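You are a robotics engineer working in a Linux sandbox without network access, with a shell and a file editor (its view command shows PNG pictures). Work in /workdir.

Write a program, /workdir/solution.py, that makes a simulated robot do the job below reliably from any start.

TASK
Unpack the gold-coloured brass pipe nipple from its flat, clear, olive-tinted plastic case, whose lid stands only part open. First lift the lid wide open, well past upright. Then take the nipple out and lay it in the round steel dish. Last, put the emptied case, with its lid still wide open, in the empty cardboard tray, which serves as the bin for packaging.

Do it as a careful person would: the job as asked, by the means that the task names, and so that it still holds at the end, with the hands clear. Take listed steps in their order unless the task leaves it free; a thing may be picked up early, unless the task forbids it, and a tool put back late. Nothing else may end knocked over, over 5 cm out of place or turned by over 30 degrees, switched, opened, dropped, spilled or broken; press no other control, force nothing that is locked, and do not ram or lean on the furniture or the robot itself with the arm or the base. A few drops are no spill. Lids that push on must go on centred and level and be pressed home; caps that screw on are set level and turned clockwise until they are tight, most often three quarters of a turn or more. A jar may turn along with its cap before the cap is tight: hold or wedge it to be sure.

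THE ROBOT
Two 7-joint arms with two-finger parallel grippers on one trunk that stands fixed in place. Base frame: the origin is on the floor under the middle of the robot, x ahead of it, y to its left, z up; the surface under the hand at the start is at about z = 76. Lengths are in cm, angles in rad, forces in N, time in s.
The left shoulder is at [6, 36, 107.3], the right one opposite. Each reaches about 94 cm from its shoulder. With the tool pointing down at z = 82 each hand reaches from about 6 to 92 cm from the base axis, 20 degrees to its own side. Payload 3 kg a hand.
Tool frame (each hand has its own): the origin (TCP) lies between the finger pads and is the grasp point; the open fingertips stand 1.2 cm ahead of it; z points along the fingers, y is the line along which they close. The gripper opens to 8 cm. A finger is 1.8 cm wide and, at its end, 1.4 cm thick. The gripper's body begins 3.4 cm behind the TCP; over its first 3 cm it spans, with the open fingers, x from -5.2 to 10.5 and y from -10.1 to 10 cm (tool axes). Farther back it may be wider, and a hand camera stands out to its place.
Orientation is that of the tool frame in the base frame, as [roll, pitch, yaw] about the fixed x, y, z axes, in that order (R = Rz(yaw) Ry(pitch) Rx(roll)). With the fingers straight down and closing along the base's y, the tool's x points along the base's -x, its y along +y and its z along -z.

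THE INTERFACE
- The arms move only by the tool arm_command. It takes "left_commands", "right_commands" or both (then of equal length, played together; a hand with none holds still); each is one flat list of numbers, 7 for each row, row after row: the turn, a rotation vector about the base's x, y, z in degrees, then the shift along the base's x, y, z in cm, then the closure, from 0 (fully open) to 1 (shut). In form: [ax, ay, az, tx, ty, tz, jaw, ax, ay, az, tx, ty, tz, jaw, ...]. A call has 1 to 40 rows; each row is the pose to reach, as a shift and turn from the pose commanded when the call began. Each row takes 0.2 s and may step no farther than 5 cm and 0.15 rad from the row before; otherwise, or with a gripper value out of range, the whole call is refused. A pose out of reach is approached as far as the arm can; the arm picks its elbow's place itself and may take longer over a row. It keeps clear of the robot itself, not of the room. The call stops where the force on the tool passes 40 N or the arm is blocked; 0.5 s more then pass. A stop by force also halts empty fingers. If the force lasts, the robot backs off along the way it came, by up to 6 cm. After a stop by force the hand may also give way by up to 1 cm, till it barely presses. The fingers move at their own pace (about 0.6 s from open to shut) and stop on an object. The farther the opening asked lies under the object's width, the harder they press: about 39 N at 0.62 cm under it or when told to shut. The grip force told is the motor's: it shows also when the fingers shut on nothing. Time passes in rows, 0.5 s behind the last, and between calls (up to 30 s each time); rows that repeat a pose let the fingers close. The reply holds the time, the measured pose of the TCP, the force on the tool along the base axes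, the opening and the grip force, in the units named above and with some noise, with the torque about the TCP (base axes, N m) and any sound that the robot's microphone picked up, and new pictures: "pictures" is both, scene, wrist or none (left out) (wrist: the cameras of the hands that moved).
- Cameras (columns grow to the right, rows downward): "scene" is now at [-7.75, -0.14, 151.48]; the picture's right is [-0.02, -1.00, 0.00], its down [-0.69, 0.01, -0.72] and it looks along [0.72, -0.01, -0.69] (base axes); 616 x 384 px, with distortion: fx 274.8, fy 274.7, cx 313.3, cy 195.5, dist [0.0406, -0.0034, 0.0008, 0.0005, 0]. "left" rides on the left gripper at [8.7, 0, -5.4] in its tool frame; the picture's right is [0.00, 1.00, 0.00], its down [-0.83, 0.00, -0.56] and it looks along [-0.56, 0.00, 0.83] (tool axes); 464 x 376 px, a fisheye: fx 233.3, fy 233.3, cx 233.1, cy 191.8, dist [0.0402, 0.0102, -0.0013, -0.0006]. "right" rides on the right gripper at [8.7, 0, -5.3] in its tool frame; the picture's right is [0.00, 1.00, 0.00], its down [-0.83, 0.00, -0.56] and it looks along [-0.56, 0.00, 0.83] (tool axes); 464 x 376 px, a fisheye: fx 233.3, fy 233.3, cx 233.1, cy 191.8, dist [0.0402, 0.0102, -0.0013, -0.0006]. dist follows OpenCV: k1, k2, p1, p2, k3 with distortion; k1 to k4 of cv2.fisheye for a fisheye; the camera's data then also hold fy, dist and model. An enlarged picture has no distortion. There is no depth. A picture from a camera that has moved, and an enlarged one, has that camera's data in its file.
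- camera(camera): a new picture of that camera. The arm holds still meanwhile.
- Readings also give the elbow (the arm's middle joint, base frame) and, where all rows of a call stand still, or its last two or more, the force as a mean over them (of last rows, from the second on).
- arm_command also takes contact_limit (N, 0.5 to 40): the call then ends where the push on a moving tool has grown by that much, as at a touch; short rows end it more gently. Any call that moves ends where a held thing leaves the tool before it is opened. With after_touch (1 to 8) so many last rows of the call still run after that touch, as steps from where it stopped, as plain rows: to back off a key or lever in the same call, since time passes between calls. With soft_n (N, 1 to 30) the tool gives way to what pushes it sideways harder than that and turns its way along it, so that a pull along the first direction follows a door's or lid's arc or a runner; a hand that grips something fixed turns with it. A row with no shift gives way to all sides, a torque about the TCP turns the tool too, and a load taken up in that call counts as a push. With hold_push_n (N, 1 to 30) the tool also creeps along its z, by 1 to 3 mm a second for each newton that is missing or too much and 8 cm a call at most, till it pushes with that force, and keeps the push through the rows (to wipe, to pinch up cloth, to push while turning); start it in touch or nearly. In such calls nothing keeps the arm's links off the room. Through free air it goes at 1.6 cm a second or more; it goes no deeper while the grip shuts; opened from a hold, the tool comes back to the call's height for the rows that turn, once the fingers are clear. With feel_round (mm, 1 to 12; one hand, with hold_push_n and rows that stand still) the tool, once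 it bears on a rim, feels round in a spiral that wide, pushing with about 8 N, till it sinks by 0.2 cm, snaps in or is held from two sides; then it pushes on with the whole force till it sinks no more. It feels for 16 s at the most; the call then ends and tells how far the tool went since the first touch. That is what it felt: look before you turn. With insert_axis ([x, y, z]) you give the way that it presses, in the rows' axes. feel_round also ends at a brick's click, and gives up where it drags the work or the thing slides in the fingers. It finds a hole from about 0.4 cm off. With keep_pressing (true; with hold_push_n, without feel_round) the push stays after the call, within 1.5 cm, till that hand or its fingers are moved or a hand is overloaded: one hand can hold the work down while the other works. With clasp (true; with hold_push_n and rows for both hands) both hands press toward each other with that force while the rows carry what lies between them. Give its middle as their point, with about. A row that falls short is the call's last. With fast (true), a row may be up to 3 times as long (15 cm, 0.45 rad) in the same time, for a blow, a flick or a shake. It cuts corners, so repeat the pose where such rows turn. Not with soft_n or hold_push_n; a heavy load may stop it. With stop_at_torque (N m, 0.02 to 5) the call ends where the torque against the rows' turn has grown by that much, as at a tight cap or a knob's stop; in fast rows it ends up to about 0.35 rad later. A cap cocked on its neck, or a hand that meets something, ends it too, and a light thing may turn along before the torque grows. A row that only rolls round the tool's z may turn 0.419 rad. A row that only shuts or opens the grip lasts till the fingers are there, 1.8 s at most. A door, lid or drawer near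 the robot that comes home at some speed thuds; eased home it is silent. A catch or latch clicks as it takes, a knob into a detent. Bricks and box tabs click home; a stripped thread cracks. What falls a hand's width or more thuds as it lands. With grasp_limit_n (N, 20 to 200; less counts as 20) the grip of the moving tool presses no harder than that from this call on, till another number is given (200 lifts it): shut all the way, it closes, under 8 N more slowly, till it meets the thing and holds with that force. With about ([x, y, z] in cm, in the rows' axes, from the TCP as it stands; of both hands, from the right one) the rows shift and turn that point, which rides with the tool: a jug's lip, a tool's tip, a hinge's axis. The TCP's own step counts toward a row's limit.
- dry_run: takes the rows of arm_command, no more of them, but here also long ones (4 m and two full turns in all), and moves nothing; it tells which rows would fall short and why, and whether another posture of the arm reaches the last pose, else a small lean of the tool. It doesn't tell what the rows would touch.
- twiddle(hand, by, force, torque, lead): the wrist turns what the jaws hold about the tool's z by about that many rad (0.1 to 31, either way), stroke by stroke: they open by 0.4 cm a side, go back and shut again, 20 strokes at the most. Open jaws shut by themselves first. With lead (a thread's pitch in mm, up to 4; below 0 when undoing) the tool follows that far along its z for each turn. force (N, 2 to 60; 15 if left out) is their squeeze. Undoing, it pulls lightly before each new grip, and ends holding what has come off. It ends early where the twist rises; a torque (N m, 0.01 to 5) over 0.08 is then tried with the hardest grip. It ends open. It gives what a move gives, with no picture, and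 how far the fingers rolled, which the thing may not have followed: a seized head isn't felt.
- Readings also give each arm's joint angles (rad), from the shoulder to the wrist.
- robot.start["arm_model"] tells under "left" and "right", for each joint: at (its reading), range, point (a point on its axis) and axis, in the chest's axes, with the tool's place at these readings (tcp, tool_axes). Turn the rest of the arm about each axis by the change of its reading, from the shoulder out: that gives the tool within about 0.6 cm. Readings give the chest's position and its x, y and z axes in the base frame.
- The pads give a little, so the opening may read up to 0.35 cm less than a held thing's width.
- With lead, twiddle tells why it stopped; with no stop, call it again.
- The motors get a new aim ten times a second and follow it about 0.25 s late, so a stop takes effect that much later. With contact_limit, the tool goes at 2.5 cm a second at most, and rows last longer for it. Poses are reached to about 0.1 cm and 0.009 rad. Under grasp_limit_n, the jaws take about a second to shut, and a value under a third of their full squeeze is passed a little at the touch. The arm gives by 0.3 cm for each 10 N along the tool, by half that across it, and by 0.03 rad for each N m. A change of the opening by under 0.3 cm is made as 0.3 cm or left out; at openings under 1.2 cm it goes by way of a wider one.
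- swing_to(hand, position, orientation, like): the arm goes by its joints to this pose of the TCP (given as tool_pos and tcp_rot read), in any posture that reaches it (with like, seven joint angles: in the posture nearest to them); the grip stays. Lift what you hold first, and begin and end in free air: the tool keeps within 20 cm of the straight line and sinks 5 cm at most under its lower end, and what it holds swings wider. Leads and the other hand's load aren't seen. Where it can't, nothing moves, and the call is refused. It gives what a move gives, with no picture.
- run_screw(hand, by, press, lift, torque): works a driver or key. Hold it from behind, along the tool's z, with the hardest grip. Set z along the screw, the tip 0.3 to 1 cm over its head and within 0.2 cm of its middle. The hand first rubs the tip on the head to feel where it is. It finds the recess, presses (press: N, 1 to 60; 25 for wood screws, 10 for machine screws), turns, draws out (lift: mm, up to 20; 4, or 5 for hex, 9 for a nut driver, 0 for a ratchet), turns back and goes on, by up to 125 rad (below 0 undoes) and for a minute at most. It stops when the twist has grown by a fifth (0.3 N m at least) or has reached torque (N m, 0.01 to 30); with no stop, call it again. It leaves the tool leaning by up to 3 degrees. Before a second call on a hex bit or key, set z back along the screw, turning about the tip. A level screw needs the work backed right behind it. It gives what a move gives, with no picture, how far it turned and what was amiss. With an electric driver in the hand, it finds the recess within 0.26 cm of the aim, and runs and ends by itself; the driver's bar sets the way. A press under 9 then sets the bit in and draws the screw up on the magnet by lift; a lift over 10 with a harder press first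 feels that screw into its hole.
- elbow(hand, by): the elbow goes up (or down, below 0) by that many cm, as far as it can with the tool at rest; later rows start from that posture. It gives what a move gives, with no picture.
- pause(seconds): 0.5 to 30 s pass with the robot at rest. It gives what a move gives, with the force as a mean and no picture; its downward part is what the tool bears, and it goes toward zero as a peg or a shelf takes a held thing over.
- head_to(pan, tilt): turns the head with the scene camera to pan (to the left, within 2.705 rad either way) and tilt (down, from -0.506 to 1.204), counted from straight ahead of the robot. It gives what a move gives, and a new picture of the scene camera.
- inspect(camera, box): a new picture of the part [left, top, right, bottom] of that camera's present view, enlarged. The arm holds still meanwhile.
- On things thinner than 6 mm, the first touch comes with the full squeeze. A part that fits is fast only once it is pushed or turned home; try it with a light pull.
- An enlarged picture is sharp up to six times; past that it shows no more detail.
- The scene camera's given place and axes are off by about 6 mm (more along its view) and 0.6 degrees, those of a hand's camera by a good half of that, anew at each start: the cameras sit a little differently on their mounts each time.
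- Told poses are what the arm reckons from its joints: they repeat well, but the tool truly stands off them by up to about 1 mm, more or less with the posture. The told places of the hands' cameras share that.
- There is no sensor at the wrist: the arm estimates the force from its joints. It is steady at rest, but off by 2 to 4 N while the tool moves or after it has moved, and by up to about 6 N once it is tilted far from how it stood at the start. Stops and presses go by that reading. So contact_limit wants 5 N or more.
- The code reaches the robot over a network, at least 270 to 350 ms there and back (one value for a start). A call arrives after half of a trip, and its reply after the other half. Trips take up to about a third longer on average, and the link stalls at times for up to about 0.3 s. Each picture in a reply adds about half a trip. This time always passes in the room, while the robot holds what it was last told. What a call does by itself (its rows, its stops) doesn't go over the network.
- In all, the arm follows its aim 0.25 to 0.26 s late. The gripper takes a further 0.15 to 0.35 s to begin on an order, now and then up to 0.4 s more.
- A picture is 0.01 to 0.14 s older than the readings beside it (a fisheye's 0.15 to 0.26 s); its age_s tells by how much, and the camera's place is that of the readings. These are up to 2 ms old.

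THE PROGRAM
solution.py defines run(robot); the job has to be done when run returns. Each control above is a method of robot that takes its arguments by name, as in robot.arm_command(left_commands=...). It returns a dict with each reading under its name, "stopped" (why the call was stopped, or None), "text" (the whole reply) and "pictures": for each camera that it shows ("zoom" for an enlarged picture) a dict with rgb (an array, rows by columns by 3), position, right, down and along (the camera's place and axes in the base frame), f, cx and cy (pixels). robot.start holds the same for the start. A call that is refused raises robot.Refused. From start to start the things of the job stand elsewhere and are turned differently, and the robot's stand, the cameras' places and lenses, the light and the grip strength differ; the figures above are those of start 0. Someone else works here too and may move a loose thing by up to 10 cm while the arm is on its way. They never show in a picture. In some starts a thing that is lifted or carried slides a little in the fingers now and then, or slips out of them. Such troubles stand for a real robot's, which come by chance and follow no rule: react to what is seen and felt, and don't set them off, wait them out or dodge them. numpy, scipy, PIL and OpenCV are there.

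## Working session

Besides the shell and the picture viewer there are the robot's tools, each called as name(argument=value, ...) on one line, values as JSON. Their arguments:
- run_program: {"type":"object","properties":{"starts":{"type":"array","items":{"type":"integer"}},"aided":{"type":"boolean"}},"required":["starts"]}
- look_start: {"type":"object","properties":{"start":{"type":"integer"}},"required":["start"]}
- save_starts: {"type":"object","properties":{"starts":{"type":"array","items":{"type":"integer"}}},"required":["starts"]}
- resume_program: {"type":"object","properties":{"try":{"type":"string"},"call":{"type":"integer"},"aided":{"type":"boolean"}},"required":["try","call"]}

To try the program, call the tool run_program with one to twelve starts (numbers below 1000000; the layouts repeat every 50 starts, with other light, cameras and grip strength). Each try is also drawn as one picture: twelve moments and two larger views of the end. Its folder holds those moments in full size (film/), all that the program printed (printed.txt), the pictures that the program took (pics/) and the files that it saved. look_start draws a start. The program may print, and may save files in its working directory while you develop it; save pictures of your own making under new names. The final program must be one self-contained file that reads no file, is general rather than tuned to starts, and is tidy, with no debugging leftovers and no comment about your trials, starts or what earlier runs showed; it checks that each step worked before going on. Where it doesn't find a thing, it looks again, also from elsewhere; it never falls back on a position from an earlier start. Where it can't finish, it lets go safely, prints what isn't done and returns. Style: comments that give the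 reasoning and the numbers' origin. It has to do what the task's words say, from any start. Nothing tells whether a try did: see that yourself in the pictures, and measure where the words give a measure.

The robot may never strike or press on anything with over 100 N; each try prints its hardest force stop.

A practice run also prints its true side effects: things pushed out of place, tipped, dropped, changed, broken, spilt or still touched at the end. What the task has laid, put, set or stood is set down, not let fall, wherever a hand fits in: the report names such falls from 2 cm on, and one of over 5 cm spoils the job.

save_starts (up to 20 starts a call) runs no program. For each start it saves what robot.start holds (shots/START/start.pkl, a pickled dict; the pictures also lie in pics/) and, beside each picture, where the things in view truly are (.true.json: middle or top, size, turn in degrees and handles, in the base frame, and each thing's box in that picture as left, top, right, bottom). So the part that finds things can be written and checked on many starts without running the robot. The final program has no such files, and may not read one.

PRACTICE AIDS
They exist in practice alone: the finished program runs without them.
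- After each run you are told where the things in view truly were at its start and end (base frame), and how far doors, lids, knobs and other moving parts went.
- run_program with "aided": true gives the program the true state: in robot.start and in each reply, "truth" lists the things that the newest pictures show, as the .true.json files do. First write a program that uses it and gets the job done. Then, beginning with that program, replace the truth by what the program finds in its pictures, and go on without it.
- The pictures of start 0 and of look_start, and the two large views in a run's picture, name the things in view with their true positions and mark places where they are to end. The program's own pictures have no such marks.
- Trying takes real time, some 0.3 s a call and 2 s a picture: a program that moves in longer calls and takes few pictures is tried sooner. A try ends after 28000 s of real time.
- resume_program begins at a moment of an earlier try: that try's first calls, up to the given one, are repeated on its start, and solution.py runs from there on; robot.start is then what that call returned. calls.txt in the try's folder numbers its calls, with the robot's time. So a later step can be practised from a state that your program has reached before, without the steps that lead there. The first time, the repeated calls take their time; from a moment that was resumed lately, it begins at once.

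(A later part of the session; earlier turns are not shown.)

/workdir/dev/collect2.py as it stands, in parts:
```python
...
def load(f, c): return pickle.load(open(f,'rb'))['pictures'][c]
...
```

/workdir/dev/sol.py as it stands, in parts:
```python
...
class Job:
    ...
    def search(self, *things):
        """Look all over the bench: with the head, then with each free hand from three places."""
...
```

View /workdir/dev/out.png

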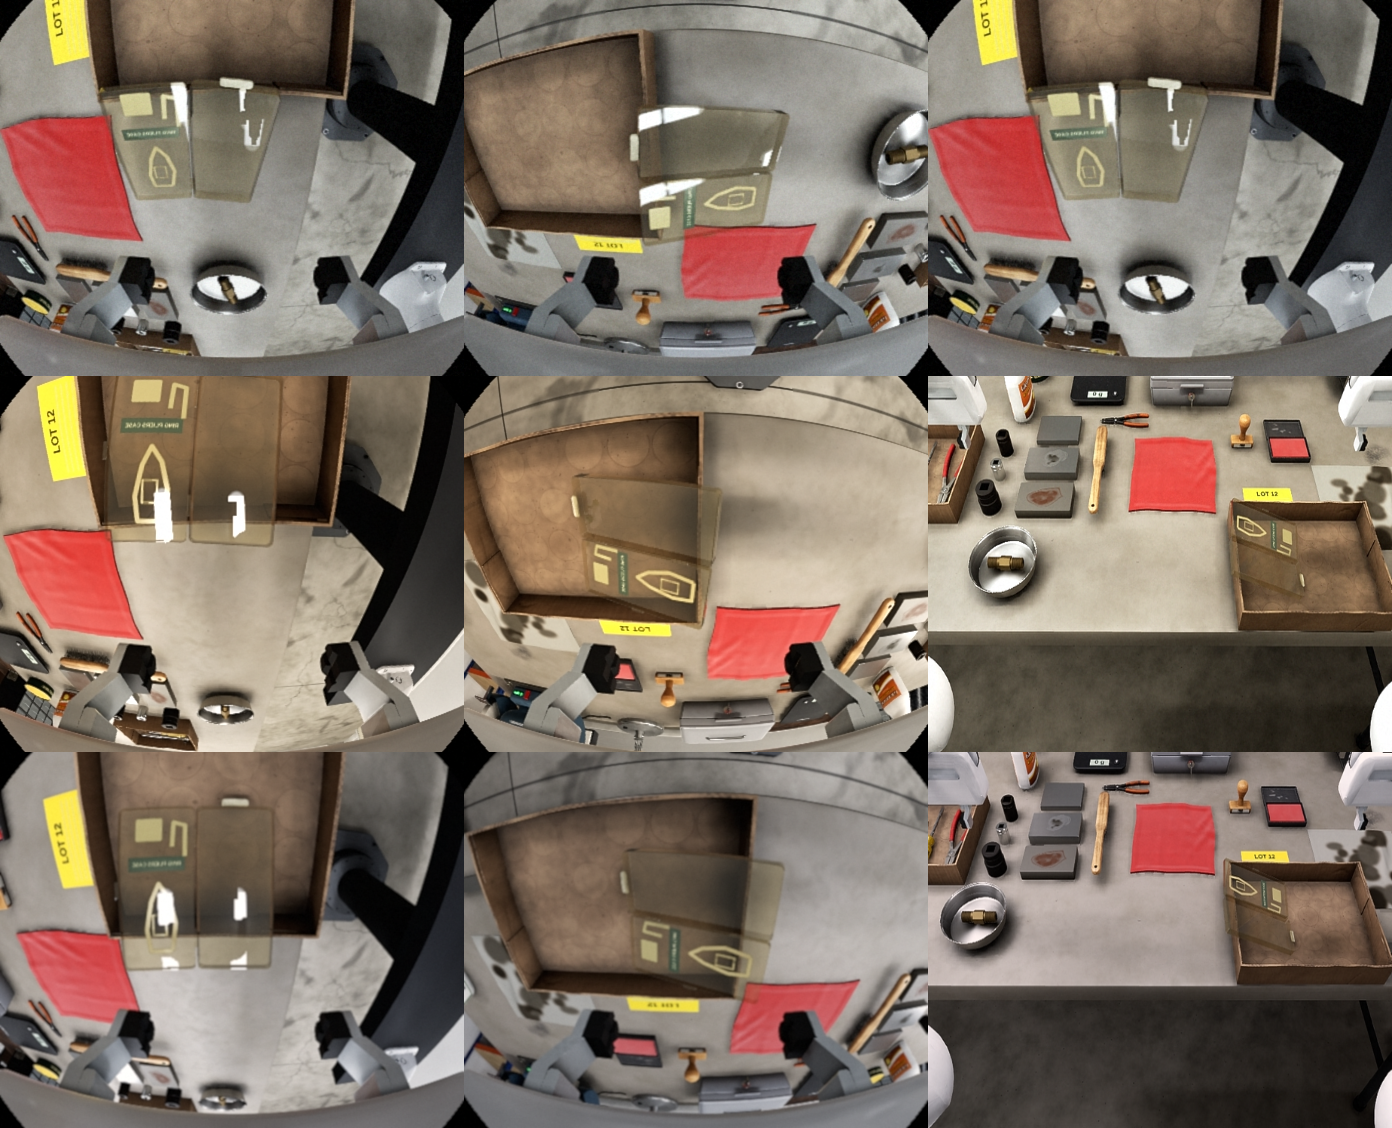

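```bash
cd /workdir && python - <<'EOF'
import glob,re,pickle,numpy as np
for f in sorted(glob.glob('runs/01[0-3]*/trace.txt')):
    z=[re.search(r'-> \[.*?, .*?, (.*?)\].* op (\S+)',l).groups() for l in open(f) if 'lim 7.0' in l and 'stopped' in l]
    L=pickle.load(open(f.replace('trace.txt','see.pkl'),'rb'))
    mv=[]
    for k in set(L[-1]['all']):
        if any(w in k for w in ('case','nipple','trigger','handle','cloth','rag')): continue
        P=np.array([e['all'][k].get('centre',e['all'][k].get('top'))[:2] for e in L if k in e['all']])
        if np.ptp(P,axis=0).max()>0.8: mv.append((k,np.ptp(P,axis=0).round(1).tolist()))
    c=np.array([e['all']['clear pliers case']['centre'][:2] for e in L if e['clock']<105])
    print(f[5:-10],' '.join(f'{a}/{b}' for a,b in z),mv,np.ptp(c,axis=0).max().round(1))
EOF
```

```text
010_start15 77.42/3.36 78.94/2.51 77.44/1.56 78.03/5.19 [] 0.1
011_start16 77.41/3.38 78.84/2.56 77.47/1.48 78.08/5.08 [] 0.0
011_start17 77.44/3.41 78.83/2.57 77.42/1.51 78.0/5.12 [] 0.1
011_start18 77.43/3.38 78.89/2.52 77.46/1.53 78.01/5.06 [] 0.0
011_start19 77.46/3.38 78.88/2.59 77.42/1.47 78.01/4.91 [] 0.1
011_start20 77.44/3.4 78.99/2.51 77.44/1.54 78.01/5.19 [] 0.0
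011_start21 77.42/3.36 79.0/2.53 77.47/1.47 78.09/5.06 [] 0.0
011_start22 77.44/3.4 78.88/2.56 77.49/1.49 78.12/5.0 [] 0.0
011_start23 77.46/3.4 78.94/2.57 77.4/1.55 77.99/5.07 [] 0.0
011_start24 77.43/3.39 77.81/2.44 [] 0.0
011_start25 77.42/3.39 78.82/2.55 77.45/1.48 78.05/4.93 [] 0.1
012_start17 77.44/3.41 78.89/2.52 77.43/1.51 78.18/5.12 [] 0.1
012_start2 77.43/3.37 79.04/2.55 77.41/1.51 78.23/4.91 [] 0.0
012_start24 77.43/3.37 78.88/2.55 77.42/1.54 78.21/5.04 [] 0.0
012_start26 77.45/3.41 78.98/2.53 77.47/1.5 78.23/5.06 [] 0.1
012_start27 77.43/3.39 78.99/2.55 77.47/1.5 78.18/4.93 [] 0.1
012_start28 77.43/3.4 78.97/2.52 77.44/1.48 78.22/5.04 [] 0.0
012_start29 77.42/3.4 78.85/2.55 77.42/1.48 78.25/4.98 [] 0.0
012_start50 77.44/3.36 78.85/2.58 77.42/1.46 78.2/5.07 [] 0.1
013_start51 77.44/3.4 78.88/2.52 77.43/1.48 78.2/5.14 [] 0.0
013_start53 77.45/3.36 78.86/2.56 77.42/1.54 78.23/5.1 [] 0.0
013_start54 77.45/3.39 78.91/2.59 77.44/1.54 78.21/4.99 [] 0.0
013_start55 77.49/3.38 78.92/2.58 77.43/1.47 78.23/4.94 [] 0.0
013_start56 77.37/3.37 78.81/2.53 77.42/1.52 78.18/5.17 [] 0.0
013_start57 77.46/3.38 78.87/2.57 77.45/1.55 78.24/5.12 [] 0.1
013_start58 77.47/3.38 78.88/2.56 77.41/1.48 78.14/5.0 [] 0.0
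013_start59 77.43/3.34 78.83/2.55 77.42/1.48 78.24/5.02 [] 0.1
```

```bash
cd /workdir && cat dev/sol.py dev/debug_tail.py > solution.py
```

```text
(no output)
```

run_program(starts=[1014,2066,30517,418,77069,555520])

```text
start 1014: the program ran to its end; ended at 137 s after 63 calls; force stops 0; side effects: none; picture: runs/015_start1014/film.png
truly, at the start (base frame, cm): clear pliers case lid middle [48.3, 5.0, 81.6], turned to 71.0 degrees (shut 0.0, open 170.0); pipe nipple middle [46.7, 4.9, 77.4], turned -90.0 degrees; dish top [42.4, 32.4, 77.4], turned 101.0 degrees; clear pliers case middle [44.8, 4.6, 76.7], turned -180.0 degrees; sold tray top [45.0, -28.0, 76.5], turned 0.0 degrees; steel bench block middle [62.0, 35.0, 77.1], turned -90.0 degrees; sold tray middle [45.0, -28.0, 78.9], turned 0.0 degrees; wire brush middle [70.0, 22.0, 78.0], turned 0.0 degrees; coin middle [58.0, -14.0, 76.1], turned -90.0 degrees; lot ticket middle [63.0, -23.0, 76.0], turned -90.0 degrees; machinist riser block middle [73.0, 35.0, 77.1], turned -90.0 degrees; steel parts dish middle [42.4, 32.4, 78.1], turned 101.0 degrees; loose impact socket middle [61.0, 49.0, 78.8], turned -90.0 degrees; chrome socket middle [70.0, 49.0, 78.0], turned -90.0 degrees; spray bottle trigger middle [89.3, 47.0, 98.5], turned to -0.0 degrees (shut 0.0, open 20.0); lapping plate middle [85.0, 35.0, 76.7], turned -90.0 degrees
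truly, at the end (base frame, cm): clear pliers case lid middle [49.2, -28.2, 77.9], turned to 170.0 degrees (shut 0.0, open 170.0); pipe nipple middle [42.5, 32.0, 78.6], turned -88.0 degrees; dish top [42.4, 32.4, 77.4], turned 101.0 degrees; clear pliers case middle [40.9, -28.6, 77.2], turned -180.0 degrees; sold tray top [45.0, -28.0, 76.5], turned 0.0 degrees; loose impact socket middle [61.0, 49.0, 78.8], turned -90.0 degrees; steel parts dish middle [42.4, 32.4, 78.1], turned 101.0 degrees; sold tray middle [45.0, -28.0, 78.8], turned 0.0 degrees; steel bench block middle [62.0, 35.0, 77.1], turned -90.0 degrees; oily rag middle [61.9, -48.3, 76.1], its own corners [[50.1, -36.3, 76.1], [50.0, -60.1, 76.1], [73.3, -60.6, 76.1], [74.0, -36.6, 76.1]], 100% lying open; steel flat bar middle [40.0, -52.0, 76.4], turned -90.0 degrees; oil sprayer trigger middle [57.3, -73.0, 98.5], turned to -0.0 degrees (shut 0.0, open 20.0); chrome socket middle [70.0, 49.0, 78.0], turned -90.0 degrees; lot ticket middle [63.0, -23.0, 76.0], turned -90.0 degrees; machinist riser block middle [73.0, 35.0, 77.1], turned -90.0 degrees; greasy socket middle [78.0, 49.0, 78.5], turned -90.0 degrees
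truly, parts that move: clear pliers case lid turns from 0 (shut) to 170 (open) degrees: 71 at the start, 71 to 170 on the way, 170 at the end; spray bottle trigger turns from 0 (shut) to 20 (open) degrees: -0 at the start, -0 to -0 on the way, -0 at the end; oil sprayer trigger turns from 0 (shut) to 20 (open) degrees: -0 at the start, -0 to -0 on the way, -0 at the end; vice jaw slides from 0 (shut) to 80 (open) mm: 0 at the start, 0 to 0 on the way, 0 at the end; pliers handle turns from 0 (shut) to 32 (open) degrees: 1.2 at the start, 0.8 to 1.2 on the way, 0.8 at the end
Done: the nipple lies in the dish and the open case in the tray.

start 2066: the program ran to its end; ended at 141 s after 65 calls; force stops 0; side effects: none; picture: runs/015_start2066/film.png
truly, at the start (base frame, cm): clear pliers case lid middle [48.3, 0.0, 81.6], turned to 71.0 degrees (shut 0.0, open 170.0); pipe nipple middle [46.7, -0.1, 77.4], turned -90.0 degrees; dish top [41.5, 26.1, 77.4], turned 74.0 degrees; clear pliers case middle [44.8, -0.4, 76.7], turned -180.0 degrees; sold tray top [45.0, -33.0, 76.5], turned 0.0 degrees; steel parts dish middle [41.5, 26.1, 78.1], turned 74.0 degrees; steel bench block middle [62.0, 30.0, 77.1], turned -90.0 degrees; coin middle [58.0, -19.0, 76.1], turned -90.0 degrees; sold tray middle [45.0, -33.0, 78.9], turned 0.0 degrees; lot ticket middle [63.0, -28.0, 76.0], turned -90.0 degrees; wire brush middle [70.0, 17.0, 78.0], turned 0.0 degrees; loose impact socket middle [61.0, 44.0, 78.8], turned -90.0 degrees; machinist riser block middle [73.0, 30.0, 77.1], turned -90.0 degrees; microfibre cloth middle [71.2, -3.2, 76.3], its own corners [[59.8, 8.6, 76.3], [59.3, -13.9, 76.3], [81.9, -14.5, 76.3], [82.4, 7.9, 76.4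]], 100% lying open; chrome socket middle [70.0, 44.0, 78.0], turned -90.0 degrees; rubber stamp middle [81.0, -23.0, 79.9], turned -90.0 degrees
truly, at the end (base frame, cm): clear pliers case lid middle [49.2, -33.4, 77.9], turned to 170.0 degrees (shut 0.0, open 170.0); pipe nipple middle [41.7, 26.0, 78.6], turned -90.0 degrees; dish top [41.5, 26.1, 77.4], turned 74.0 degrees; clear pliers case middle [40.9, -33.7, 77.2], turned 179.0 degrees; sold tray top [45.0, -33.0, 76.5], turned 0.0 degrees; loose impact socket middle [61.0, 44.0, 78.8], turned -90.0 degrees; sold tray middle [45.0, -33.0, 78.8], turned 0.0 degrees; steel bench block middle [62.0, 30.0, 77.1], turned -90.0 degrees; steel parts dish middle [41.5, 26.1, 78.1], turned 74.0 degrees; chrome socket middle [70.0, 44.0, 78.0], turned -90.0 degrees; lot ticket middle [63.0, -28.0, 76.0], turned -90.0 degrees; oily rag middle [61.9, -53.3, 76.1], its own corners [[50.1, -41.3, 76.1], [50.0, -65.1, 76.1], [73.3, -65.6, 76.1], [74.0, -41.6, 76.1]], 100% lying open; steel flat bar middle [40.0, -57.0, 76.4], turned -90.0 degrees; machinist riser block middle [73.0, 30.0, 77.1], turned -90.0 degrees; pliers handle middle [70.6, 55.3, 77.0], turned to 0.8 degrees (shut 0.0, open 32.0); greasy socket middle [78.0, 44.0, 78.5], turned -90.0 degrees
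truly, parts that move: clear pliers case lid turns from 0 (shut) to 170 (open) degrees: 71 at the start, 71 to 170 on the way, 170 at the end; pliers handle turns from 0 (shut) to 32 (open) degrees: 0.8 at the start, 0.8 to 1.2 on the way, 0.8 at the end; oil sprayer trigger turns from 0 (shut) to 20 (open) degrees: -0 at the start, -0 to -0 on the way, -0 at the end
Done: the nipple lies in the dish and the open case in the tray.

start 30517: the program ran to its end; ended at 144 s after 63 calls; force stops 0; side effects: none; picture: runs/015_start30517/film.png
truly, at the start (base frame, cm): clear pliers case lid middle [53.3, 5.0, 81.6], turned to 71.0 degrees (shut 0.0, open 170.0); pipe nipple middle [51.7, 4.9, 77.4], turned -90.0 degrees; dish top [45.6, 27.4, 77.4], turned 109.0 degrees; clear pliers case middle [49.8, 4.6, 76.7], turned -180.0 degrees; sold tray top [50.0, -28.0, 76.5], turned 0.0 degrees; steel parts dish middle [45.6, 27.4, 78.1], turned 109.0 degrees; sold tray middle [50.0, -28.0, 78.9], turned 0.0 degrees; lot ticket middle [68.0, -23.0, 76.0], turned -90.0 degrees; steel bench block middle [67.0, 35.0, 77.1], turned -90.0 degrees; loose impact socket middle [66.0, 49.0, 78.8], turned -90.0 degrees; microfibre cloth middle [76.2, 1.8, 76.3], its own corners [[64.8, 13.6, 76.3], [64.3, -8.9, 76.3], [86.9, -9.5, 76.3], [87.4, 12.9, 76.4]], 100% lying open; wire brush middle [75.0, 22.0, 78.0], turned 0.0 degrees
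truly, at the end (base frame, cm): clear pliers case lid middle [53.6, -28.0, 77.9], turned to 170.0 degrees (shut 0.0, open 170.0); pipe nipple middle [45.7, 27.2, 78.6], turned -90.0 degrees; dish top [45.6, 27.4, 77.4], turned 109.0 degrees; clear pliers case middle [45.4, -28.2, 77.1], turned 179.0 degrees; sold tray top [50.0, -28.0, 76.5], turned 0.0 degrees; sold tray middle [50.0, -28.0, 78.8], turned 0.0 degrees; steel parts dish middle [45.6, 27.4, 78.1], turned 109.0 degrees; steel flat bar middle [45.0, -52.0, 76.4], turned -90.0 degrees; loose impact socket middle [66.0, 49.0, 78.8], turned -90.0 degrees; steel bench block middle [67.0, 35.0, 77.1], turned -90.0 degrees; oily rag middle [66.9, -48.3, 76.1], its own corners [[55.1, -36.3, 76.1], [55.0, -60.1, 76.1], [78.3, -60.6, 76.1], [79.0, -36.6, 76.1]], 100% lying open; oil sprayer trigger middle [62.3, -73.0, 98.5], turned to -0.0 degrees (shut 0.0, open 20.0); chrome socket middle [75.0, 49.0, 78.0], turned -90.0 degrees; lot ticket middle [68.0, -23.0, 76.0], turned -90.0 degrees; machinist riser block middle [78.0, 35.0, 77.1], turned -90.0 degrees; vice jaw middle [37.5, -71.0, 83.0], slid to 0.0 (shut 0.0, open 8.0)
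truly, parts that move: clear pliers case lid turns from 0 (shut) to 170 (open) degrees: 71 at the start, 71 to 170 on the way, 170 at the end; pliers handle turns from 0 (shut) to 32 (open) degrees: 0.8 at the start, 0.8 to 1.2 on the way, 0.8 at the end; oil sprayer trigger turns from 0 (shut) to 20 (open) degrees: -0 at the start, -0 to -0 on the way, -0 at the end; vice jaw slides from 0 (shut) to 80 (open) mm: 0 at the start, 0 to 0 on the way, 0 at the end
Done: the nipple lies in the dish and the open case in the tray.

start 418: the program ran to its end; ended at 141 s after 63 calls; force stops 0; side effects: none; picture: runs/015_start418/film.png
truly, at the start (base frame, cm): clear pliers case lid middle [53.3, -5.0, 81.6], turned to 71.0 degrees (shut 0.0, open 170.0); pipe nipple middle [51.7, -5.1, 77.4], turned -90.0 degrees; dish top [50.7, 39.8, 77.4], turned 8.0 degrees; clear pliers case middle [49.8, -5.4, 76.7], turned -180.0 degrees; sold tray top [50.0, -38.0, 76.5], turned 0.0 degrees; steel bench block middle [67.0, 25.0, 77.1], turned -90.0 degrees; loose impact socket middle [66.0, 39.0, 78.8], turned -90.0 degrees; steel parts dish middle [50.7, 39.8, 78.1], turned 8.0 degrees; coin middle [63.0, -24.0, 76.1], turned -90.0 degrees; machinist riser block middle [78.0, 25.0, 77.1], turned -90.0 degrees; chrome socket middle [75.0, 39.0, 78.0], turned -90.0 degrees; lot ticket middle [68.0, -33.0, 76.0], turned -90.0 degrees; sold tray middle [50.0, -38.0, 78.9], turned 0.0 degrees; wire brush middle [75.0, 12.0, 78.0], turned 0.0 degrees; greasy socket middle [83.0, 39.0, 78.5], turned -90.0 degrees; rubber stamp middle [86.0, -28.0, 79.9], turned -90.0 degrees
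truly, at the end (base frame, cm): clear pliers case lid middle [53.5, -38.1, 77.9], turned to 170.0 degrees (shut 0.0, open 170.0); pipe nipple middle [50.6, 39.7, 78.6], turned -88.0 degrees; dish top [50.7, 39.8, 77.4], turned 8.0 degrees; clear pliers case middle [45.3, -38.3, 77.1], turned 179.0 degrees; sold tray top [50.0, -38.0, 76.5], turned 0.0 degrees; sold tray middle [50.0, -38.0, 78.8], turned 0.0 degrees; steel parts dish middle [50.7, 39.8, 78.1], turned 8.0 degrees; loose impact socket middle [66.0, 39.0, 78.8], turned -90.0 degrees; lot ticket middle [68.0, -33.0, 76.0], turned -90.0 degrees; steel bench block middle [67.0, 25.0, 77.1], turned -90.0 degrees; steel flat bar middle [45.0, -62.0, 76.4], turned -90.0 degrees; chrome socket middle [75.0, 39.0, 78.0], turned -90.0 degrees; oily rag middle [66.9, -58.3, 76.1], its own corners [[55.1, -46.3, 76.1], [55.0, -70.1, 76.1], [78.3, -70.6, 76.1], [79.0, -46.6, 76.1]], 100% lying open; flat screwdriver middle [74.5, 59.0, 77.6], turned 0.0 degrees; pliers handle middle [75.6, 50.3, 77.0], turned to 0.8 degrees (shut 0.0, open 32.0); combination pliers middle [74.4, 52.6, 76.9], turned 0.0 degrees
truly, parts that move: clear pliers case lid turns from 0 (shut) to 170 (open) degrees: 71 at the start, 71 to 170 on the way, 170 at the end; pliers handle turns from 0 (shut) to 32 (open) degrees: 0.8 at the start, 0.8 to 1.2 on the way, 0.8 at the end
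Done: the nipple lies in the dish and the open case in the tray.

start 77069: the program ran to its end; ended at 142 s after 63 calls; force stops 0; side effects: none; picture: runs/015_start77069/film.png
truly, at the start (base frame, cm): clear pliers case lid middle [58.3, -5.0, 81.6], turned to 71.0 degrees (shut 0.0, open 170.0); pipe nipple middle [56.7, -5.1, 77.4], turned -90.0 degrees; dish top [50.1, 20.7, 77.4], turned 56.0 degrees; clear pliers case middle [54.8, -5.4, 76.7], turned -180.0 degrees; sold tray top [55.0, -38.0, 76.5], turned 0.0 degrees; steel parts dish middle [50.1, 20.7, 78.1], turned 56.0 degrees; sold tray middle [55.0, -38.0, 78.9], turned 0.0 degrees; lot ticket middle [73.0, -33.0, 76.0], turned -90.0 degrees; steel bench block middle [72.0, 25.0, 77.1], turned -90.0 degrees; wire brush middle [80.0, 12.0, 78.0], turned 0.0 degrees; loose impact socket middle [71.0, 39.0, 78.8], turned -90.0 degrees; machinist riser block middle [83.0, 25.0, 77.1], turned -90.0 degrees; microfibre cloth middle [81.2, -8.2, 76.3], its own corners [[69.8, 3.6, 76.3], [69.3, -18.9, 76.3], [91.9, -19.5, 76.3], [92.4, 2.9, 76.4]], 100% lying open; rubber stamp middle [91.0, -28.0, 79.9], turned -90.0 degrees; oily rag middle [71.9, -58.3, 76.1], its own corners [[60.1, -46.3, 76.1], [60.0, -70.1, 76.1], [83.3, -70.6, 76.1], [84.0, -46.6, 76.1]], 100% lying open
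truly, at the end (base frame, cm): clear pliers case lid middle [59.4, -38.0, 77.9], turned to 170.0 degrees (shut 0.0, open 170.0); pipe nipple middle [50.2, 20.1, 78.6], turned -88.0 degrees; dish top [50.1, 20.7, 77.4], turned 56.0 degrees; clear pliers case middle [51.1, -38.3, 77.2], turned 180.0 degrees; sold tray top [55.0, -38.0, 76.5], turned 0.0 degrees; sold tray middle [55.0, -38.0, 78.8], turned 0.0 degrees; loose impact socket middle [71.0, 39.0, 78.8], turned -90.0 degrees; steel parts dish middle [50.1, 20.7, 78.1], turned 56.0 degrees; steel flat bar middle [50.0, -62.0, 76.4], turned -90.0 degrees; lot ticket middle [73.0, -33.0, 76.0], turned -90.0 degrees; steel bench block middle [72.0, 25.0, 77.1], turned -90.0 degrees; chrome socket middle [80.0, 39.0, 78.0], turned -90.0 degrees; oily rag middle [71.9, -58.3, 76.1], its own corners [[60.1, -46.3, 76.1], [60.0, -70.1, 76.1], [83.3, -70.6, 76.1], [84.0, -46.6, 76.1]], 100% lying open; flat screwdriver middle [79.5, 59.0, 77.6], turned 0.0 degrees; pliers handle middle [80.6, 50.3, 77.0], turned to 0.8 degrees (shut 0.0, open 32.0); combination pliers middle [79.4, 52.6, 76.9], turned 0.0 degrees
truly, parts that move: clear pliers case lid turns from 0 (shut) to 170 (open) degrees: 71 at the start, 71 to 170 on the way, 170 at the end; pliers handle turns from 0 (shut) to 32 (open) degrees: 0.8 at the start, 0.8 to 1.2 on the way, 0.8 at the end
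Done: the nipple lies in the dish and the open case in the tray.

start 555520: the program ran to its end; ended at 140 s after 63 calls; force stops 0; side effects: none; picture: runs/015_start555520/film.png
truly, at the start (base frame, cm): clear pliers case lid middle [58.3, 0.0, 81.6], turned to 71.0 degrees (shut 0.0, open 170.0); pipe nipple middle [56.7, -0.1, 77.4], turned -90.0 degrees; dish top [52.6, 36.6, 77.4], turned -52.0 degrees; clear pliers case middle [54.8, -0.4, 76.7], turned -180.0 degrees; sold tray top [55.0, -33.0, 76.5], turned 0.0 degrees; steel parts dish middle [52.6, 36.6, 78.1], turned -52.0 degrees; sold tray middle [55.0, -33.0, 78.9], turned 0.0 degrees; lot ticket middle [73.0, -28.0, 76.0], turned -90.0 degrees; steel bench block middle [72.0, 30.0, 77.1], turned -90.0 degrees; loose impact socket middle [71.0, 44.0, 78.8], turned -90.0 degrees; rubber stamp middle [91.0, -23.0, 79.9], turned -90.0 degrees; oily rag middle [72.0, -53.3, 76.1], its own corners [[60.1, -41.3, 76.1], [60.0, -65.1, 76.1], [83.4, -65.6, 76.1], [84.0, -41.6, 76.1]], 100% lying open; ink pad middle [92.0, -36.0, 76.8], turned -90.0 degrees; wire brush middle [80.0, 17.0, 78.0], turned 0.0 degrees; steel flat bar middle [50.0, -57.0, 76.4], turned -90.0 degrees; machinist riser block middle [83.0, 30.0, 77.1], turned -90.0 degrees
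truly, at the end (base frame, cm): clear pliers case lid middle [58.6, -32.8, 77.9], turned to 170.0 degrees (shut 0.0, open 170.0); pipe nipple middle [52.6, 36.4, 78.6], turned -89.0 degrees; dish top [52.6, 36.6, 77.4], turned -52.0 degrees; clear pliers case middle [50.3, -33.0, 77.1], turned 179.0 degrees; sold tray top [55.0, -33.0, 76.5], turned 0.0 degrees; steel parts dish middle [52.6, 36.6, 78.1], turned -52.0 degrees; sold tray middle [55.0, -33.0, 78.9], turned 0.0 degrees; steel flat bar middle [50.0, -57.0, 76.4], turned -90.0 degrees; loose impact socket middle [71.0, 44.0, 78.8], turned -90.0 degrees; steel bench block middle [72.0, 30.0, 77.1], turned -90.0 degrees; oily rag middle [72.0, -53.3, 76.1], its own corners [[60.1, -41.3, 76.1], [60.0, -65.1, 76.1], [83.4, -65.6, 76.1], [84.0, -41.6, 76.1]], 100% lying open; lot ticket middle [73.0, -28.0, 76.0], turned -90.0 degrees; chrome socket middle [80.0, 44.0, 78.0], turned -90.0 degrees; oil sprayer trigger middle [67.3, -78.0, 98.5], turned to -0.0 degrees (shut 0.0, open 20.0); vice jaw middle [42.6, -76.0, 83.0], slid to 0.0 (shut 0.0, open 8.0); flat screwdriver middle [79.5, 64.0, 77.6], turned 0.0 degrees
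truly, parts that move: clear pliers case lid turns from 0 (shut) to 170 (open) degrees: 71 at the start, 71 to 170 on the way, 170 at the end; oil sprayer trigger turns from 0 (shut) to 20 (open) degrees: -0 at the start, -0 to -0 on the way, -0 at the end; vice jaw slides from 0 (shut) to 80 (open) mm: 0 at the start, 0 to 0 on the way, 0 at the end; pliers handle turns from 0 (shut) to 32 (open) degrees: 1.2 at the start, 0.8 to 1.2 on the way, 0.8 at the end
Done: the nipple lies in the dish and the open case in the tray.
```

```bash
cd /workdir && wc -l dev/sol.py && sed -n 1,420p dev/sol.py
```

```text
827 dev/sol.py
"""Open the clear case, lay its brass nipple in the steel dish and bin the empty case.

Seeing: a picture is redrawn as a top view of the bench, and a simple drawing of the wanted
thing is moved over it till both agree. The head camera finds things; a hand camera measures
them again just before each touch, since they may have been moved meanwhile.
Doing: every step is "look whether it is done, and if not, do it", so a miss or a slip just
leads to another look and another attempt. Whatever ends in a touch is done by feel.

Lengths are in cm and angles in degrees. A pose is [x, y, yaw] on the bench, and a height
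counts from the bench top.
"""
import cv2
import numpy as np
from scipy import fft, optimize, signal
from scipy.spatial.transform import Rotation

# The robot, from its description.
BENCH = 76.0
FINGERS_DOWN = np.diag([-1.0, 1.0, -1.0])
FULL_OPENING = 8.0
TIP = 1.2                # the fingertips stand this far beyond the TCP
HALF_FINGER = 0.9
MAX_ROWS = 40
ROW_TURN = 7.0           # a row may turn 8.6 degrees
TOUCH = 7.0              # N; the force estimate is up to 4 N off in motion

# Heights of the TCP.
PARK = 29.0              # the head sees the bench under the arms
OVERVIEW = 22.0          # the hand camera has the whole tray in view
CLEAR = 9.0              # the fingers clear the rims of dish (4.2) and tray (5.7)

ATTEMPTS = 5


class Setback(Exception):
    """This attempt failed, but another may work."""


class Unfinished(Exception):
    """The job cannot be completed."""


# ---------------------------------------------------------------------------- geometry

def turn_z(yaw):
    return Rotation.from_euler('z', yaw, degrees=True).as_matrix()


def wrap(angle, period):
    return (angle + period / 2) % period - period / 2


def place(pose, points):
    """Points given in a thing's own axes, in the base frame."""
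    return np.asarray(points, float) @ turn_z(pose[2]).T + [pose[0], pose[1], BENCH]


def box(xs, ys, zs):
    return np.array([(x, y, z) for x in xs for y in ys for z in zs], float)


def ring(radius, z, corners):
    t = np.linspace(0, 2 * np.pi, corners, endpoint=False)
    return np.c_[radius * np.cos(t), radius * np.sin(t), np.full(corners, z)]


def project(pic, points):
    """Pixels of base-frame points. The head's tangential distortion, under a pixel, is left out."""
    offset = np.asarray(points, float) - pic['position']
    x, y, z = offset @ pic['right'], offset @ pic['down'], offset @ pic['along']
    if pic.get('model') == 'fisheye':
        r = np.hypot(x, y) + 1e-9
        t = np.arctan2(r, z)
        gain = t * np.polyval([*pic['dist'][::-1], 1], t * t) / r
    else:
        z = np.maximum(z, 1e-3)
        k1, k2 = pic['dist'][:2] if pic.get('model') else (0, 0)
        gain = np.polyval([k2, k1, 1], np.minimum((x * x + y * y) / (z * z), 4)) / z
    return np.stack([pic['cx'] + pic['f'] * x * gain,
                     pic['cy'] + pic.get('fy', pic['f']) * y * gain], -1)


def fill_hull(canvas, pixels, tone):
    """Paint the convex hull of the pixels, to a sixteenth of a pixel."""
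    hull = cv2.convexHull(np.round(pixels * 16).astype(np.int32))
    cv2.fillConvexPoly(canvas, hull, int(255 * tone), cv2.LINE_AA, 4)


# ---------------------------------------------------------------------------- seeing

class Plan:
    """A picture redrawn as a top view, true to scale at one height over the bench.

    Colours are log ratios, counted from those of the bench that fills most of the view,
    so that neither the light nor a camera's colour cast matters.
    """

    def __init__(self, pic, middle, half, cell, height):
        self.eye, self.cell, self.z = np.asarray(pic['position']), cell, BENCH + height
        self.corner = np.asarray(middle[:2]) - half
        counts = np.ceil(2 * np.broadcast_to(half, 2) / cell)
        x, y = np.meshgrid(*(c + cell * np.arange(n) for c, n in zip(self.corner, counts)))
        pixels = project(pic, np.dstack([x, y, np.full_like(x, self.z)])).astype(np.float32)

        size = np.array(pic['rgb'].shape[1::-1])
        self.seen = ((pixels > 2) & (pixels < size - 3)).all(-1)
        if pic.get('model') == 'fisheye':
            # The fingers fill the lowest third of a hand's picture, and its corners are black.
            self.seen &= pixels[..., 1] < 0.65 * size[1]
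            self.seen &= np.linalg.norm(pixels - size / 2, axis=-1) < 0.54 * size[0]
        self.seen &= self.draw([(points, 1) for points in pic['in_the_way']]) == 0

        smooth = cv2.GaussianBlur(pic['rgb'].astype(np.float32), (0, 0), 1)
        rgb = cv2.remap(smooth, pixels, None, cv2.INTER_LINEAR)
        self.white, self.dark = rgb.min(-1) > 225, rgb.max(-1) < 25    # these have no colour
        r, g, b = np.log(rgb + 4).transpose(2, 0, 1)
        self.olive = self.level(2 * g - r - b, 50)
        self.yellow = self.level(r - b, 50)
        self.bright = self.level((r + g + b) / 3, 50)
        self.red = self.level(r - g, 20)    # the tray may fill more than half of the view

    def level(self, values, percent):
        return values - np.percentile(values[self.seen], percent) if self.seen.any() else values

    def draw(self, parts):
        """How convex parts, each (corners, tone), look in this plan; later ones cover earlier."""
        canvas = np.zeros(self.seen.shape, np.uint8)
        for points, tone in parts:
            rays = points - self.eye
            stretch = (self.z - self.eye[2]) / np.minimum(rays[:, 2:], -1)
            fill_hull(canvas, (self.eye[:2] + rays[:, :2] * stretch - self.corner) / self.cell, tone)
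        return canvas.astype(np.float32) / 255

    def widen(self, mask, by):
        distance = cv2.distanceTransform((~mask).astype(np.uint8), cv2.DIST_L2, 3)
        return distance * self.cell <= by

    def window(self, parts, margin):
        return self.widen(self.draw([(points, 1) for points, _ in parts]) > 0, margin)


class Thing:
    """Something on the bench. A kind of thing gives:

      match(pic, middle, spread)  the best (score, pose) within the spread of the middle
      likely, sure                the least score near its known place, and anywhere on the bench
    """
    pose = None

    def above(self, height):
        return place(self.pose, (0, 0, height))

    def own(self, point):
        """A base-frame point in this thing's own axes."""
        return (point - place(self.pose, (0, 0, 0))) @ turn_z(self.pose[2])

    def track(self, pic, spread=15):
        """Find it again near its known place: 10 for a move, 5 for the head camera's error."""
        score, pose = self.match(pic, self.pose[:2], spread)
        if score >= self.likely:
            self.pose = pose
        return score >= self.likely

    def discover(self, looks):
        """Take the best match in several looks, each (picture, middle, spread), if it is sure."""
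        score, pose = max((self.match(*look) for look in looks), key=lambda found: found[0])
        if score >= self.sure:
            self.pose = pose
        return score >= self.sure


class Drawn(Thing):
    """A thing that is found by matching a drawing of it to a plan, coarse to fine. It gives:

      feature(plan)  what sets it off from the bench, and where that can be trusted
      parts(pose)    how it looks in that feature
      faint          a standard deviation of the feature that the real thing exceeds
      level, reach   the height of its plan, and the room that it takes round its origin
      margin         how much bare bench round it is matched too
      guesses        the rest of the pose, after x and y, from which a search starts
    """
    steps = (0.4, 0.4, 4)    # first steps of the fine fit

    def match(self, pic, middle, spread):
        cell = self.reach / 40
        plan = Plan(pic, middle, spread + self.reach, cell, self.level)
        poses = [np.r_[middle, guess] for guess in self.guesses]
        # The second round draws it where the first found it, and so in the right perspective.
        for keep in (6, 3):
            poses = self.slide(plan, poses, middle, spread)[:keep]
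        _, pose = max((self.refine(plan, pose) for pose in poses), key=lambda found: found[0])
        return self.refine(Plan(pic, pose, self.reach, cell / 3, self.level), pose)

    def slide(self, plan, poses, middle, spread):
        """Each pose shifted to where it matches best, the best first; all shifts at once by FFT."""
        feature, trusted = self.feature(plan)
        used = (trusted & plan.seen).astype(np.float32)
        shape = [fft.next_fast_len(n, True) for n in used.shape]
        shifts_y, shifts_x = (plan.cell * fft.fftfreq(n, 1 / n) for n in shape)
        image = [fft.rfft2(used * feature ** k, shape) for k in range(3)]
        found = []
        for pose in poses:
            parts = self.parts(pose)
            drawn, window = plan.draw(parts), plan.window(parts, self.margin)
            model = [fft.rfft2(window * drawn ** k, shape).conj() for k in range(3)]
            sums = [fft.irfft2(image[i] * model[j], shape)
                    for i, j in ((0, 0), (1, 0), (2, 0), (0, 1), (0, 2), (1, 1))]
            score = self.correlation(*sums) * self.credit(sums[0], window)
            xs, ys = pose[0] + shifts_x, pose[1] + shifts_y
            score *= np.outer(abs(ys - middle[1]) <= spread, abs(xs - middle[0]) <= spread)
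            row, column = np.unravel_index(score.argmax(), shape)
            found.append((score.max(), np.r_[xs[column], ys[row], pose[2:]]))
        return [pose for _, pose in sorted(found, key=lambda one: -one[0])]

    def refine(self, plan, start):
        feature, trusted = self.feature(plan)
        window = plan.window(self.parts(start), self.margin)
        used = window & trusted & plan.seen
        f = feature[used].astype(float)

        def misfit(pose):
            d = plan.draw(self.parts(pose))[used].astype(float)
            return -self.correlation(len(f), f.sum(), f @ f, d.sum(), d @ d, f @ d)

        simplex = np.vstack([start, start + np.diag(self.steps)])
        best = optimize.minimize(misfit, start, method='Nelder-Mead', options=dict(
            initial_simplex=simplex, xatol=0.03, fatol=1e-3, maxfev=200))
        return -best.fun * self.credit(len(f), window), best.x

    def correlation(self, n, f, ff, d, dd, fd):
        """Of a feature f and a drawing d, from their sums over n cells; less for a faint patch."""
        n = np.maximum(n, 1)
        variances = np.maximum(ff - f * f / n, self.faint ** 2 * n) * np.maximum(dd - d * d / n, n / 100)
        return (fd - f * d / n) / np.sqrt(variances)

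    @staticmethod
    def credit(cells_used, window):
        """A match counts for less when under half of the thing is in sight."""
        return np.minimum(2 * cells_used / max(window.sum(), 1), 1)


class Case(Drawn):
    """Origin: the middle of the hinge, x toward the lid. The pose ends with the lid's angle.

    The sizes and the places of the lid's prints are measured in top views of the case.
    """
    name = 'case'
    DEPTH, LENGTH, HINGE = 8.2, 17.4, 1.4    # of each half; the walls end at the hinge's height
    PANEL = 0.7                              # the lid's panel lies this far behind its edges
    STOP = 170                               # the lid opens no farther
    faint, level, reach, margin = 0.02, 1.0, 14, 1.5
    guesses = [(yaw, lid) for yaw in range(0, 360, 15) for lid in (70, 120, 165)]
    steps = (0.4, 0.4, 4, 8)
    likely, sure = 0.7, 0.75
    carry = 9.0                              # it hangs 1.7 under the TCP, and clears the tray's rim

    @property
    def wide_open(self):
        return self.pose[3] > self.STOP - 20

    def above(self, height):
        return place(self.pose, (-self.DEPTH / 2, 0, height))

    def feature(self, plan):
        # The plastic tints whatever lies under it: by 0.06 in the floor, 0.12 in walls and lid,
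        # and over 0.2 in the prints. Mirrored lamps and strong colours would swamp that.
        lamps = plan.white | (plan.level(plan.bright, 90) > 0.15) & (plan.olive < 0.05)
        brass_or_wood = (plan.yellow > 0.3) & (plan.red > 0.1) & (plan.olive > 0.1)
        swamped = lamps | plan.dark | brass_or_wood | (plan.olive > 0.6) | (plan.red > 0.5)
        return np.clip(plan.olive, -0.04, 0.25), ~plan.widen(swamped, 0.4)

    def parts(self, pose):
        ends, sides = (-self.LENGTH / 2, self.LENGTH / 2), (0.1 - self.DEPTH, -0.1)
        up = (0, self.HINGE)
        base = [(box(sides, ends, up), 0.25)]
        base += [(box([x], ends, up), 0.45) for x in sides]
        base += [(box(sides, [y], up), 0.45) for y in ends]

        # In the lid's axes: away from the hinge, along it, and toward the lid's outside.
        panel = [self.PANEL]
        lid = [(box((0.1, self.DEPTH - 0.1), ends, (0, 0.9)), 0.55),
               (box((0.6, 6.7), (-3.35, -1.8), panel), 1.0),    # green label
               (box((3.2, 6.0), (-7.4, -5.0), panel), 1.0),     # yellow square
               (box((0.6, 1.1), (-7.1, -3.4), panel), 0.9)]     # yellow hook
        pliers = [(3.5, -0.3, 0), (1.9, 3.9, 0), (2.4, 6.8, 0), (4.6, 6.8, 0), (4.9, 3.9, 0)]
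        pen = ring(0.25, self.PANEL, 4)
        lid += [(np.vstack([pen + pliers[i - 1], pen + pliers[i]]), 0.9) for i in range(5)]
        t = np.radians(np.clip(pose[3], 0, self.STOP))
        swing = np.array([(-np.cos(t), 0, np.sin(t)), (0, 1, 0), (np.sin(t), 0, np.cos(t))])
        lid = [(points @ swing + (0, 0, self.HINGE), tone) for points, tone in lid]
        return [(place(pose, points), tone) for points, tone in base + lid]

    def lid_path(self):
        """Places of the TCP along which shut fingers swing the lid round its hinge.

        Up to upright, the fingers' side bears on the lid's edge, with the tips 2 below it.
        Then the tips bear on the panel, 6.3 from the hinge, and stop just short of the lid's
        stop. The path begins 2.5 clear of the lid.
        """
        path = []
        for t in np.radians(np.linspace(self.pose[3], self.STOP - 2, 10)):
            cos, sin = np.cos(t), np.sin(t)
            if cos > 0:
                x, z = -self.DEPTH * cos, max(self.DEPTH * sin - 2, 0)
            else:
                x, z = self.PANEL * sin - 6.3 * cos, self.PANEL * cos + 6.3 * sin
            path.append((x - HALF_FINGER, 0, self.HINGE + z + TIP))
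        return place(self.pose, [np.subtract(path[0], (2.5, 0, 0)), *path])

    def room_shift(self, point, direction):
        """How far to go along a direction for the most room between the walls; 0 outside them."""
        offset = (self.own(point) + (self.DEPTH / 2, 0, 0))[:2]
        if (abs(offset) > (self.DEPTH / 2, self.LENGTH / 2)).any():
            return 0.0
        # Each axis counts by the play that fingers round the nipple have along it.
        play = np.array([0.75, 5.5])
        way = (direction @ turn_z(self.pose[2]))[:2] / play
        return -(offset / play) @ way / (way @ way)


class Nipple(Drawn):
    """Origin: its middle, x along it. Two tapered threads and a hexagon, 2.3 to 2.7 across."""
    name = 'nipple'
    faint, level, reach, margin = 0.12, 1.35, 10, 1.5
    guesses = [(yaw,) for yaw in range(0, 180, 15)]
    likely, sure = 0.7, 0.78
    carry = 7.5    # it hangs 1.5 under the TCP, and clears the dish's rim

    def feature(self, plan):
        # Brass is olive (0.1 to 0.3), yellow (0.3 to 0.7) and darker than the bench (by 0.4 or
        # more). Cardboard, wood, yellow plastic and the case each fail one of these.
        brass = np.min([plan.olive / 0.15, (0.7 - plan.olive) / 0.2, (plan.yellow - 0.15) / 0.25,
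                        (0.1 - plan.bright) / 0.4], axis=0)
        return np.clip(brass, 0.2, 1), np.ones_like(plan.seen)

    def parts(self, pose):
        def rod(radius, length):
            ends = np.vstack([ring(radius, -length / 2, 12), ring(radius, length / 2, 12)])
            return place(pose, ends[:, ::-1] + (0, 0, self.level))

        # The blank rod asks for bare room past both ends, which a wooden handle does not have.
        return [(rod(0.5, 15), 0), (np.vstack([rod(0.75, 7.4), rod(0.95, 2.3)]), 1),
                (rod(1.15, 2.2), 1)]


class Tray(Drawn):
    """Origin: its middle, x across it. Only a tray of this size with a bare floor is sure."""
    name = 'tray'
    HALF, HEIGHT = np.array([12.5, 16.5]), 5.5    # at the rim; the floor is 0.5 less all round
    faint, level, reach, margin = 0.2, 3.0, 27, 3.0
    guesses = [(yaw,) for yaw in range(0, 180, 15)]
    likely, sure = 0.65, 0.88

    def feature(self, plan):
        # Cardboard is 0.16 to 0.35 redder than the bench; red cloth is over 1.
        return np.clip((plan.red - 0.04) / 0.12, 0, 1), ~plan.widen(plan.dark | (plan.red > 0.7), 0.8)

    def parts(self, pose):
        x, y = self.HALF
        rim = box((-x, x), (-y, y), [self.HEIGHT])
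        floor = box((0.5 - x, x - 0.5), (0.5 - y, y - 0.5), [0])
        return [(place(pose, np.vstack([rim, floor])), 1)]


class Dish(Thing):
    """Origin: its middle. Steel has no colour or shade of its own, so its outline is used."""
    name = 'dish'
    FLOOR, RIM = (6.5, 0.4), (7.3, 4.2)    # radius and height
    likely = sure = 0.34                   # a straight edge that touches a circle gives under 0.1

    def match(self, pic, middle, spread):
        """The score is the share of both circles along which an edge runs the right way."""
        cell, reach = 0.2, 8
        along = np.arange(-reach, reach + cell / 2, cell)
        spokes = along + 1j * along[:, None]
        votes = sight = 0
        for radius, height in (self.FLOOR, self.RIM):
            plan = Plan(pic, middle, spread + reach, cell, height)
            down, right = np.gradient(cv2.GaussianBlur(plan.bright, (0, 0), 1), cell)
            slope = right + 1j * down
            edge = plan.seen * abs(slope) ** 2 / (abs(slope) ** 2 + 0.2 ** 2)    # grain is under 0.2
            circle = np.exp(-((abs(spokes) - radius) / cell) ** 2)
            circle /= 2 * circle.sum()
            # Together these multiples of the angle pass edges within 15 degrees, dark side in or out.
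            for k in (2j, 4j, 6j):
                votes += signal.correlate(edge * np.exp(k * np.angle(slope)),
                                          circle * np.exp(k * np.angle(spokes)), 'valid').real / 3
            sight += signal.correlate(plan.seen.astype(float), circle, 'valid')
        score = votes / np.maximum(sight, 0.6)
        row, column = np.unravel_index(score.argmax(), score.shape)
        return score.max(), np.r_[plan.corner + reach + cell * np.array([column, row]), 0]


# ---------------------------------------------------------------------------- the robot

class Hand:
    """One arm with its fingers pointing down, its camera and what it holds."""

    def __init__(self, robot, name):
        self.robot, self.name = robot, name
        self.side = 1 if name == 'left' else -1
        self.load = None         # the thing held
        self.held_at = None      # the opening while it is held
        self.taken_from = None   # (TCP, yaw) where it was picked up
        self.touched_at = np.zeros(3)    # where the load last met something too early
        self.camera_errors = []
        self.read(robot.start)
        self.width = self.opening
        self.calibrate(robot.start['pictures'][name])

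    def read(self, reply):
        self.position = np.array(reply[self.name + '_tool_pos'], float)
        self.axes = Rotation.from_euler('xyz', reply[self.name + '_tcp_rot']).as_matrix()
        self.opening = reply[self.name + '_opening']
        self.yaw = self.easy_yaw(np.degrees(np.arctan2(-self.axes[1, 0], -self.axes[0, 0])), 360)

    def easy_yaw(self, yaw, period=180):
        """The equivalent yaw nearest the middle of the wrist's range (left: -170 to 55)."""
        middle = -57 * self.side
        return middle + wrap(yaw - middle, period)
```

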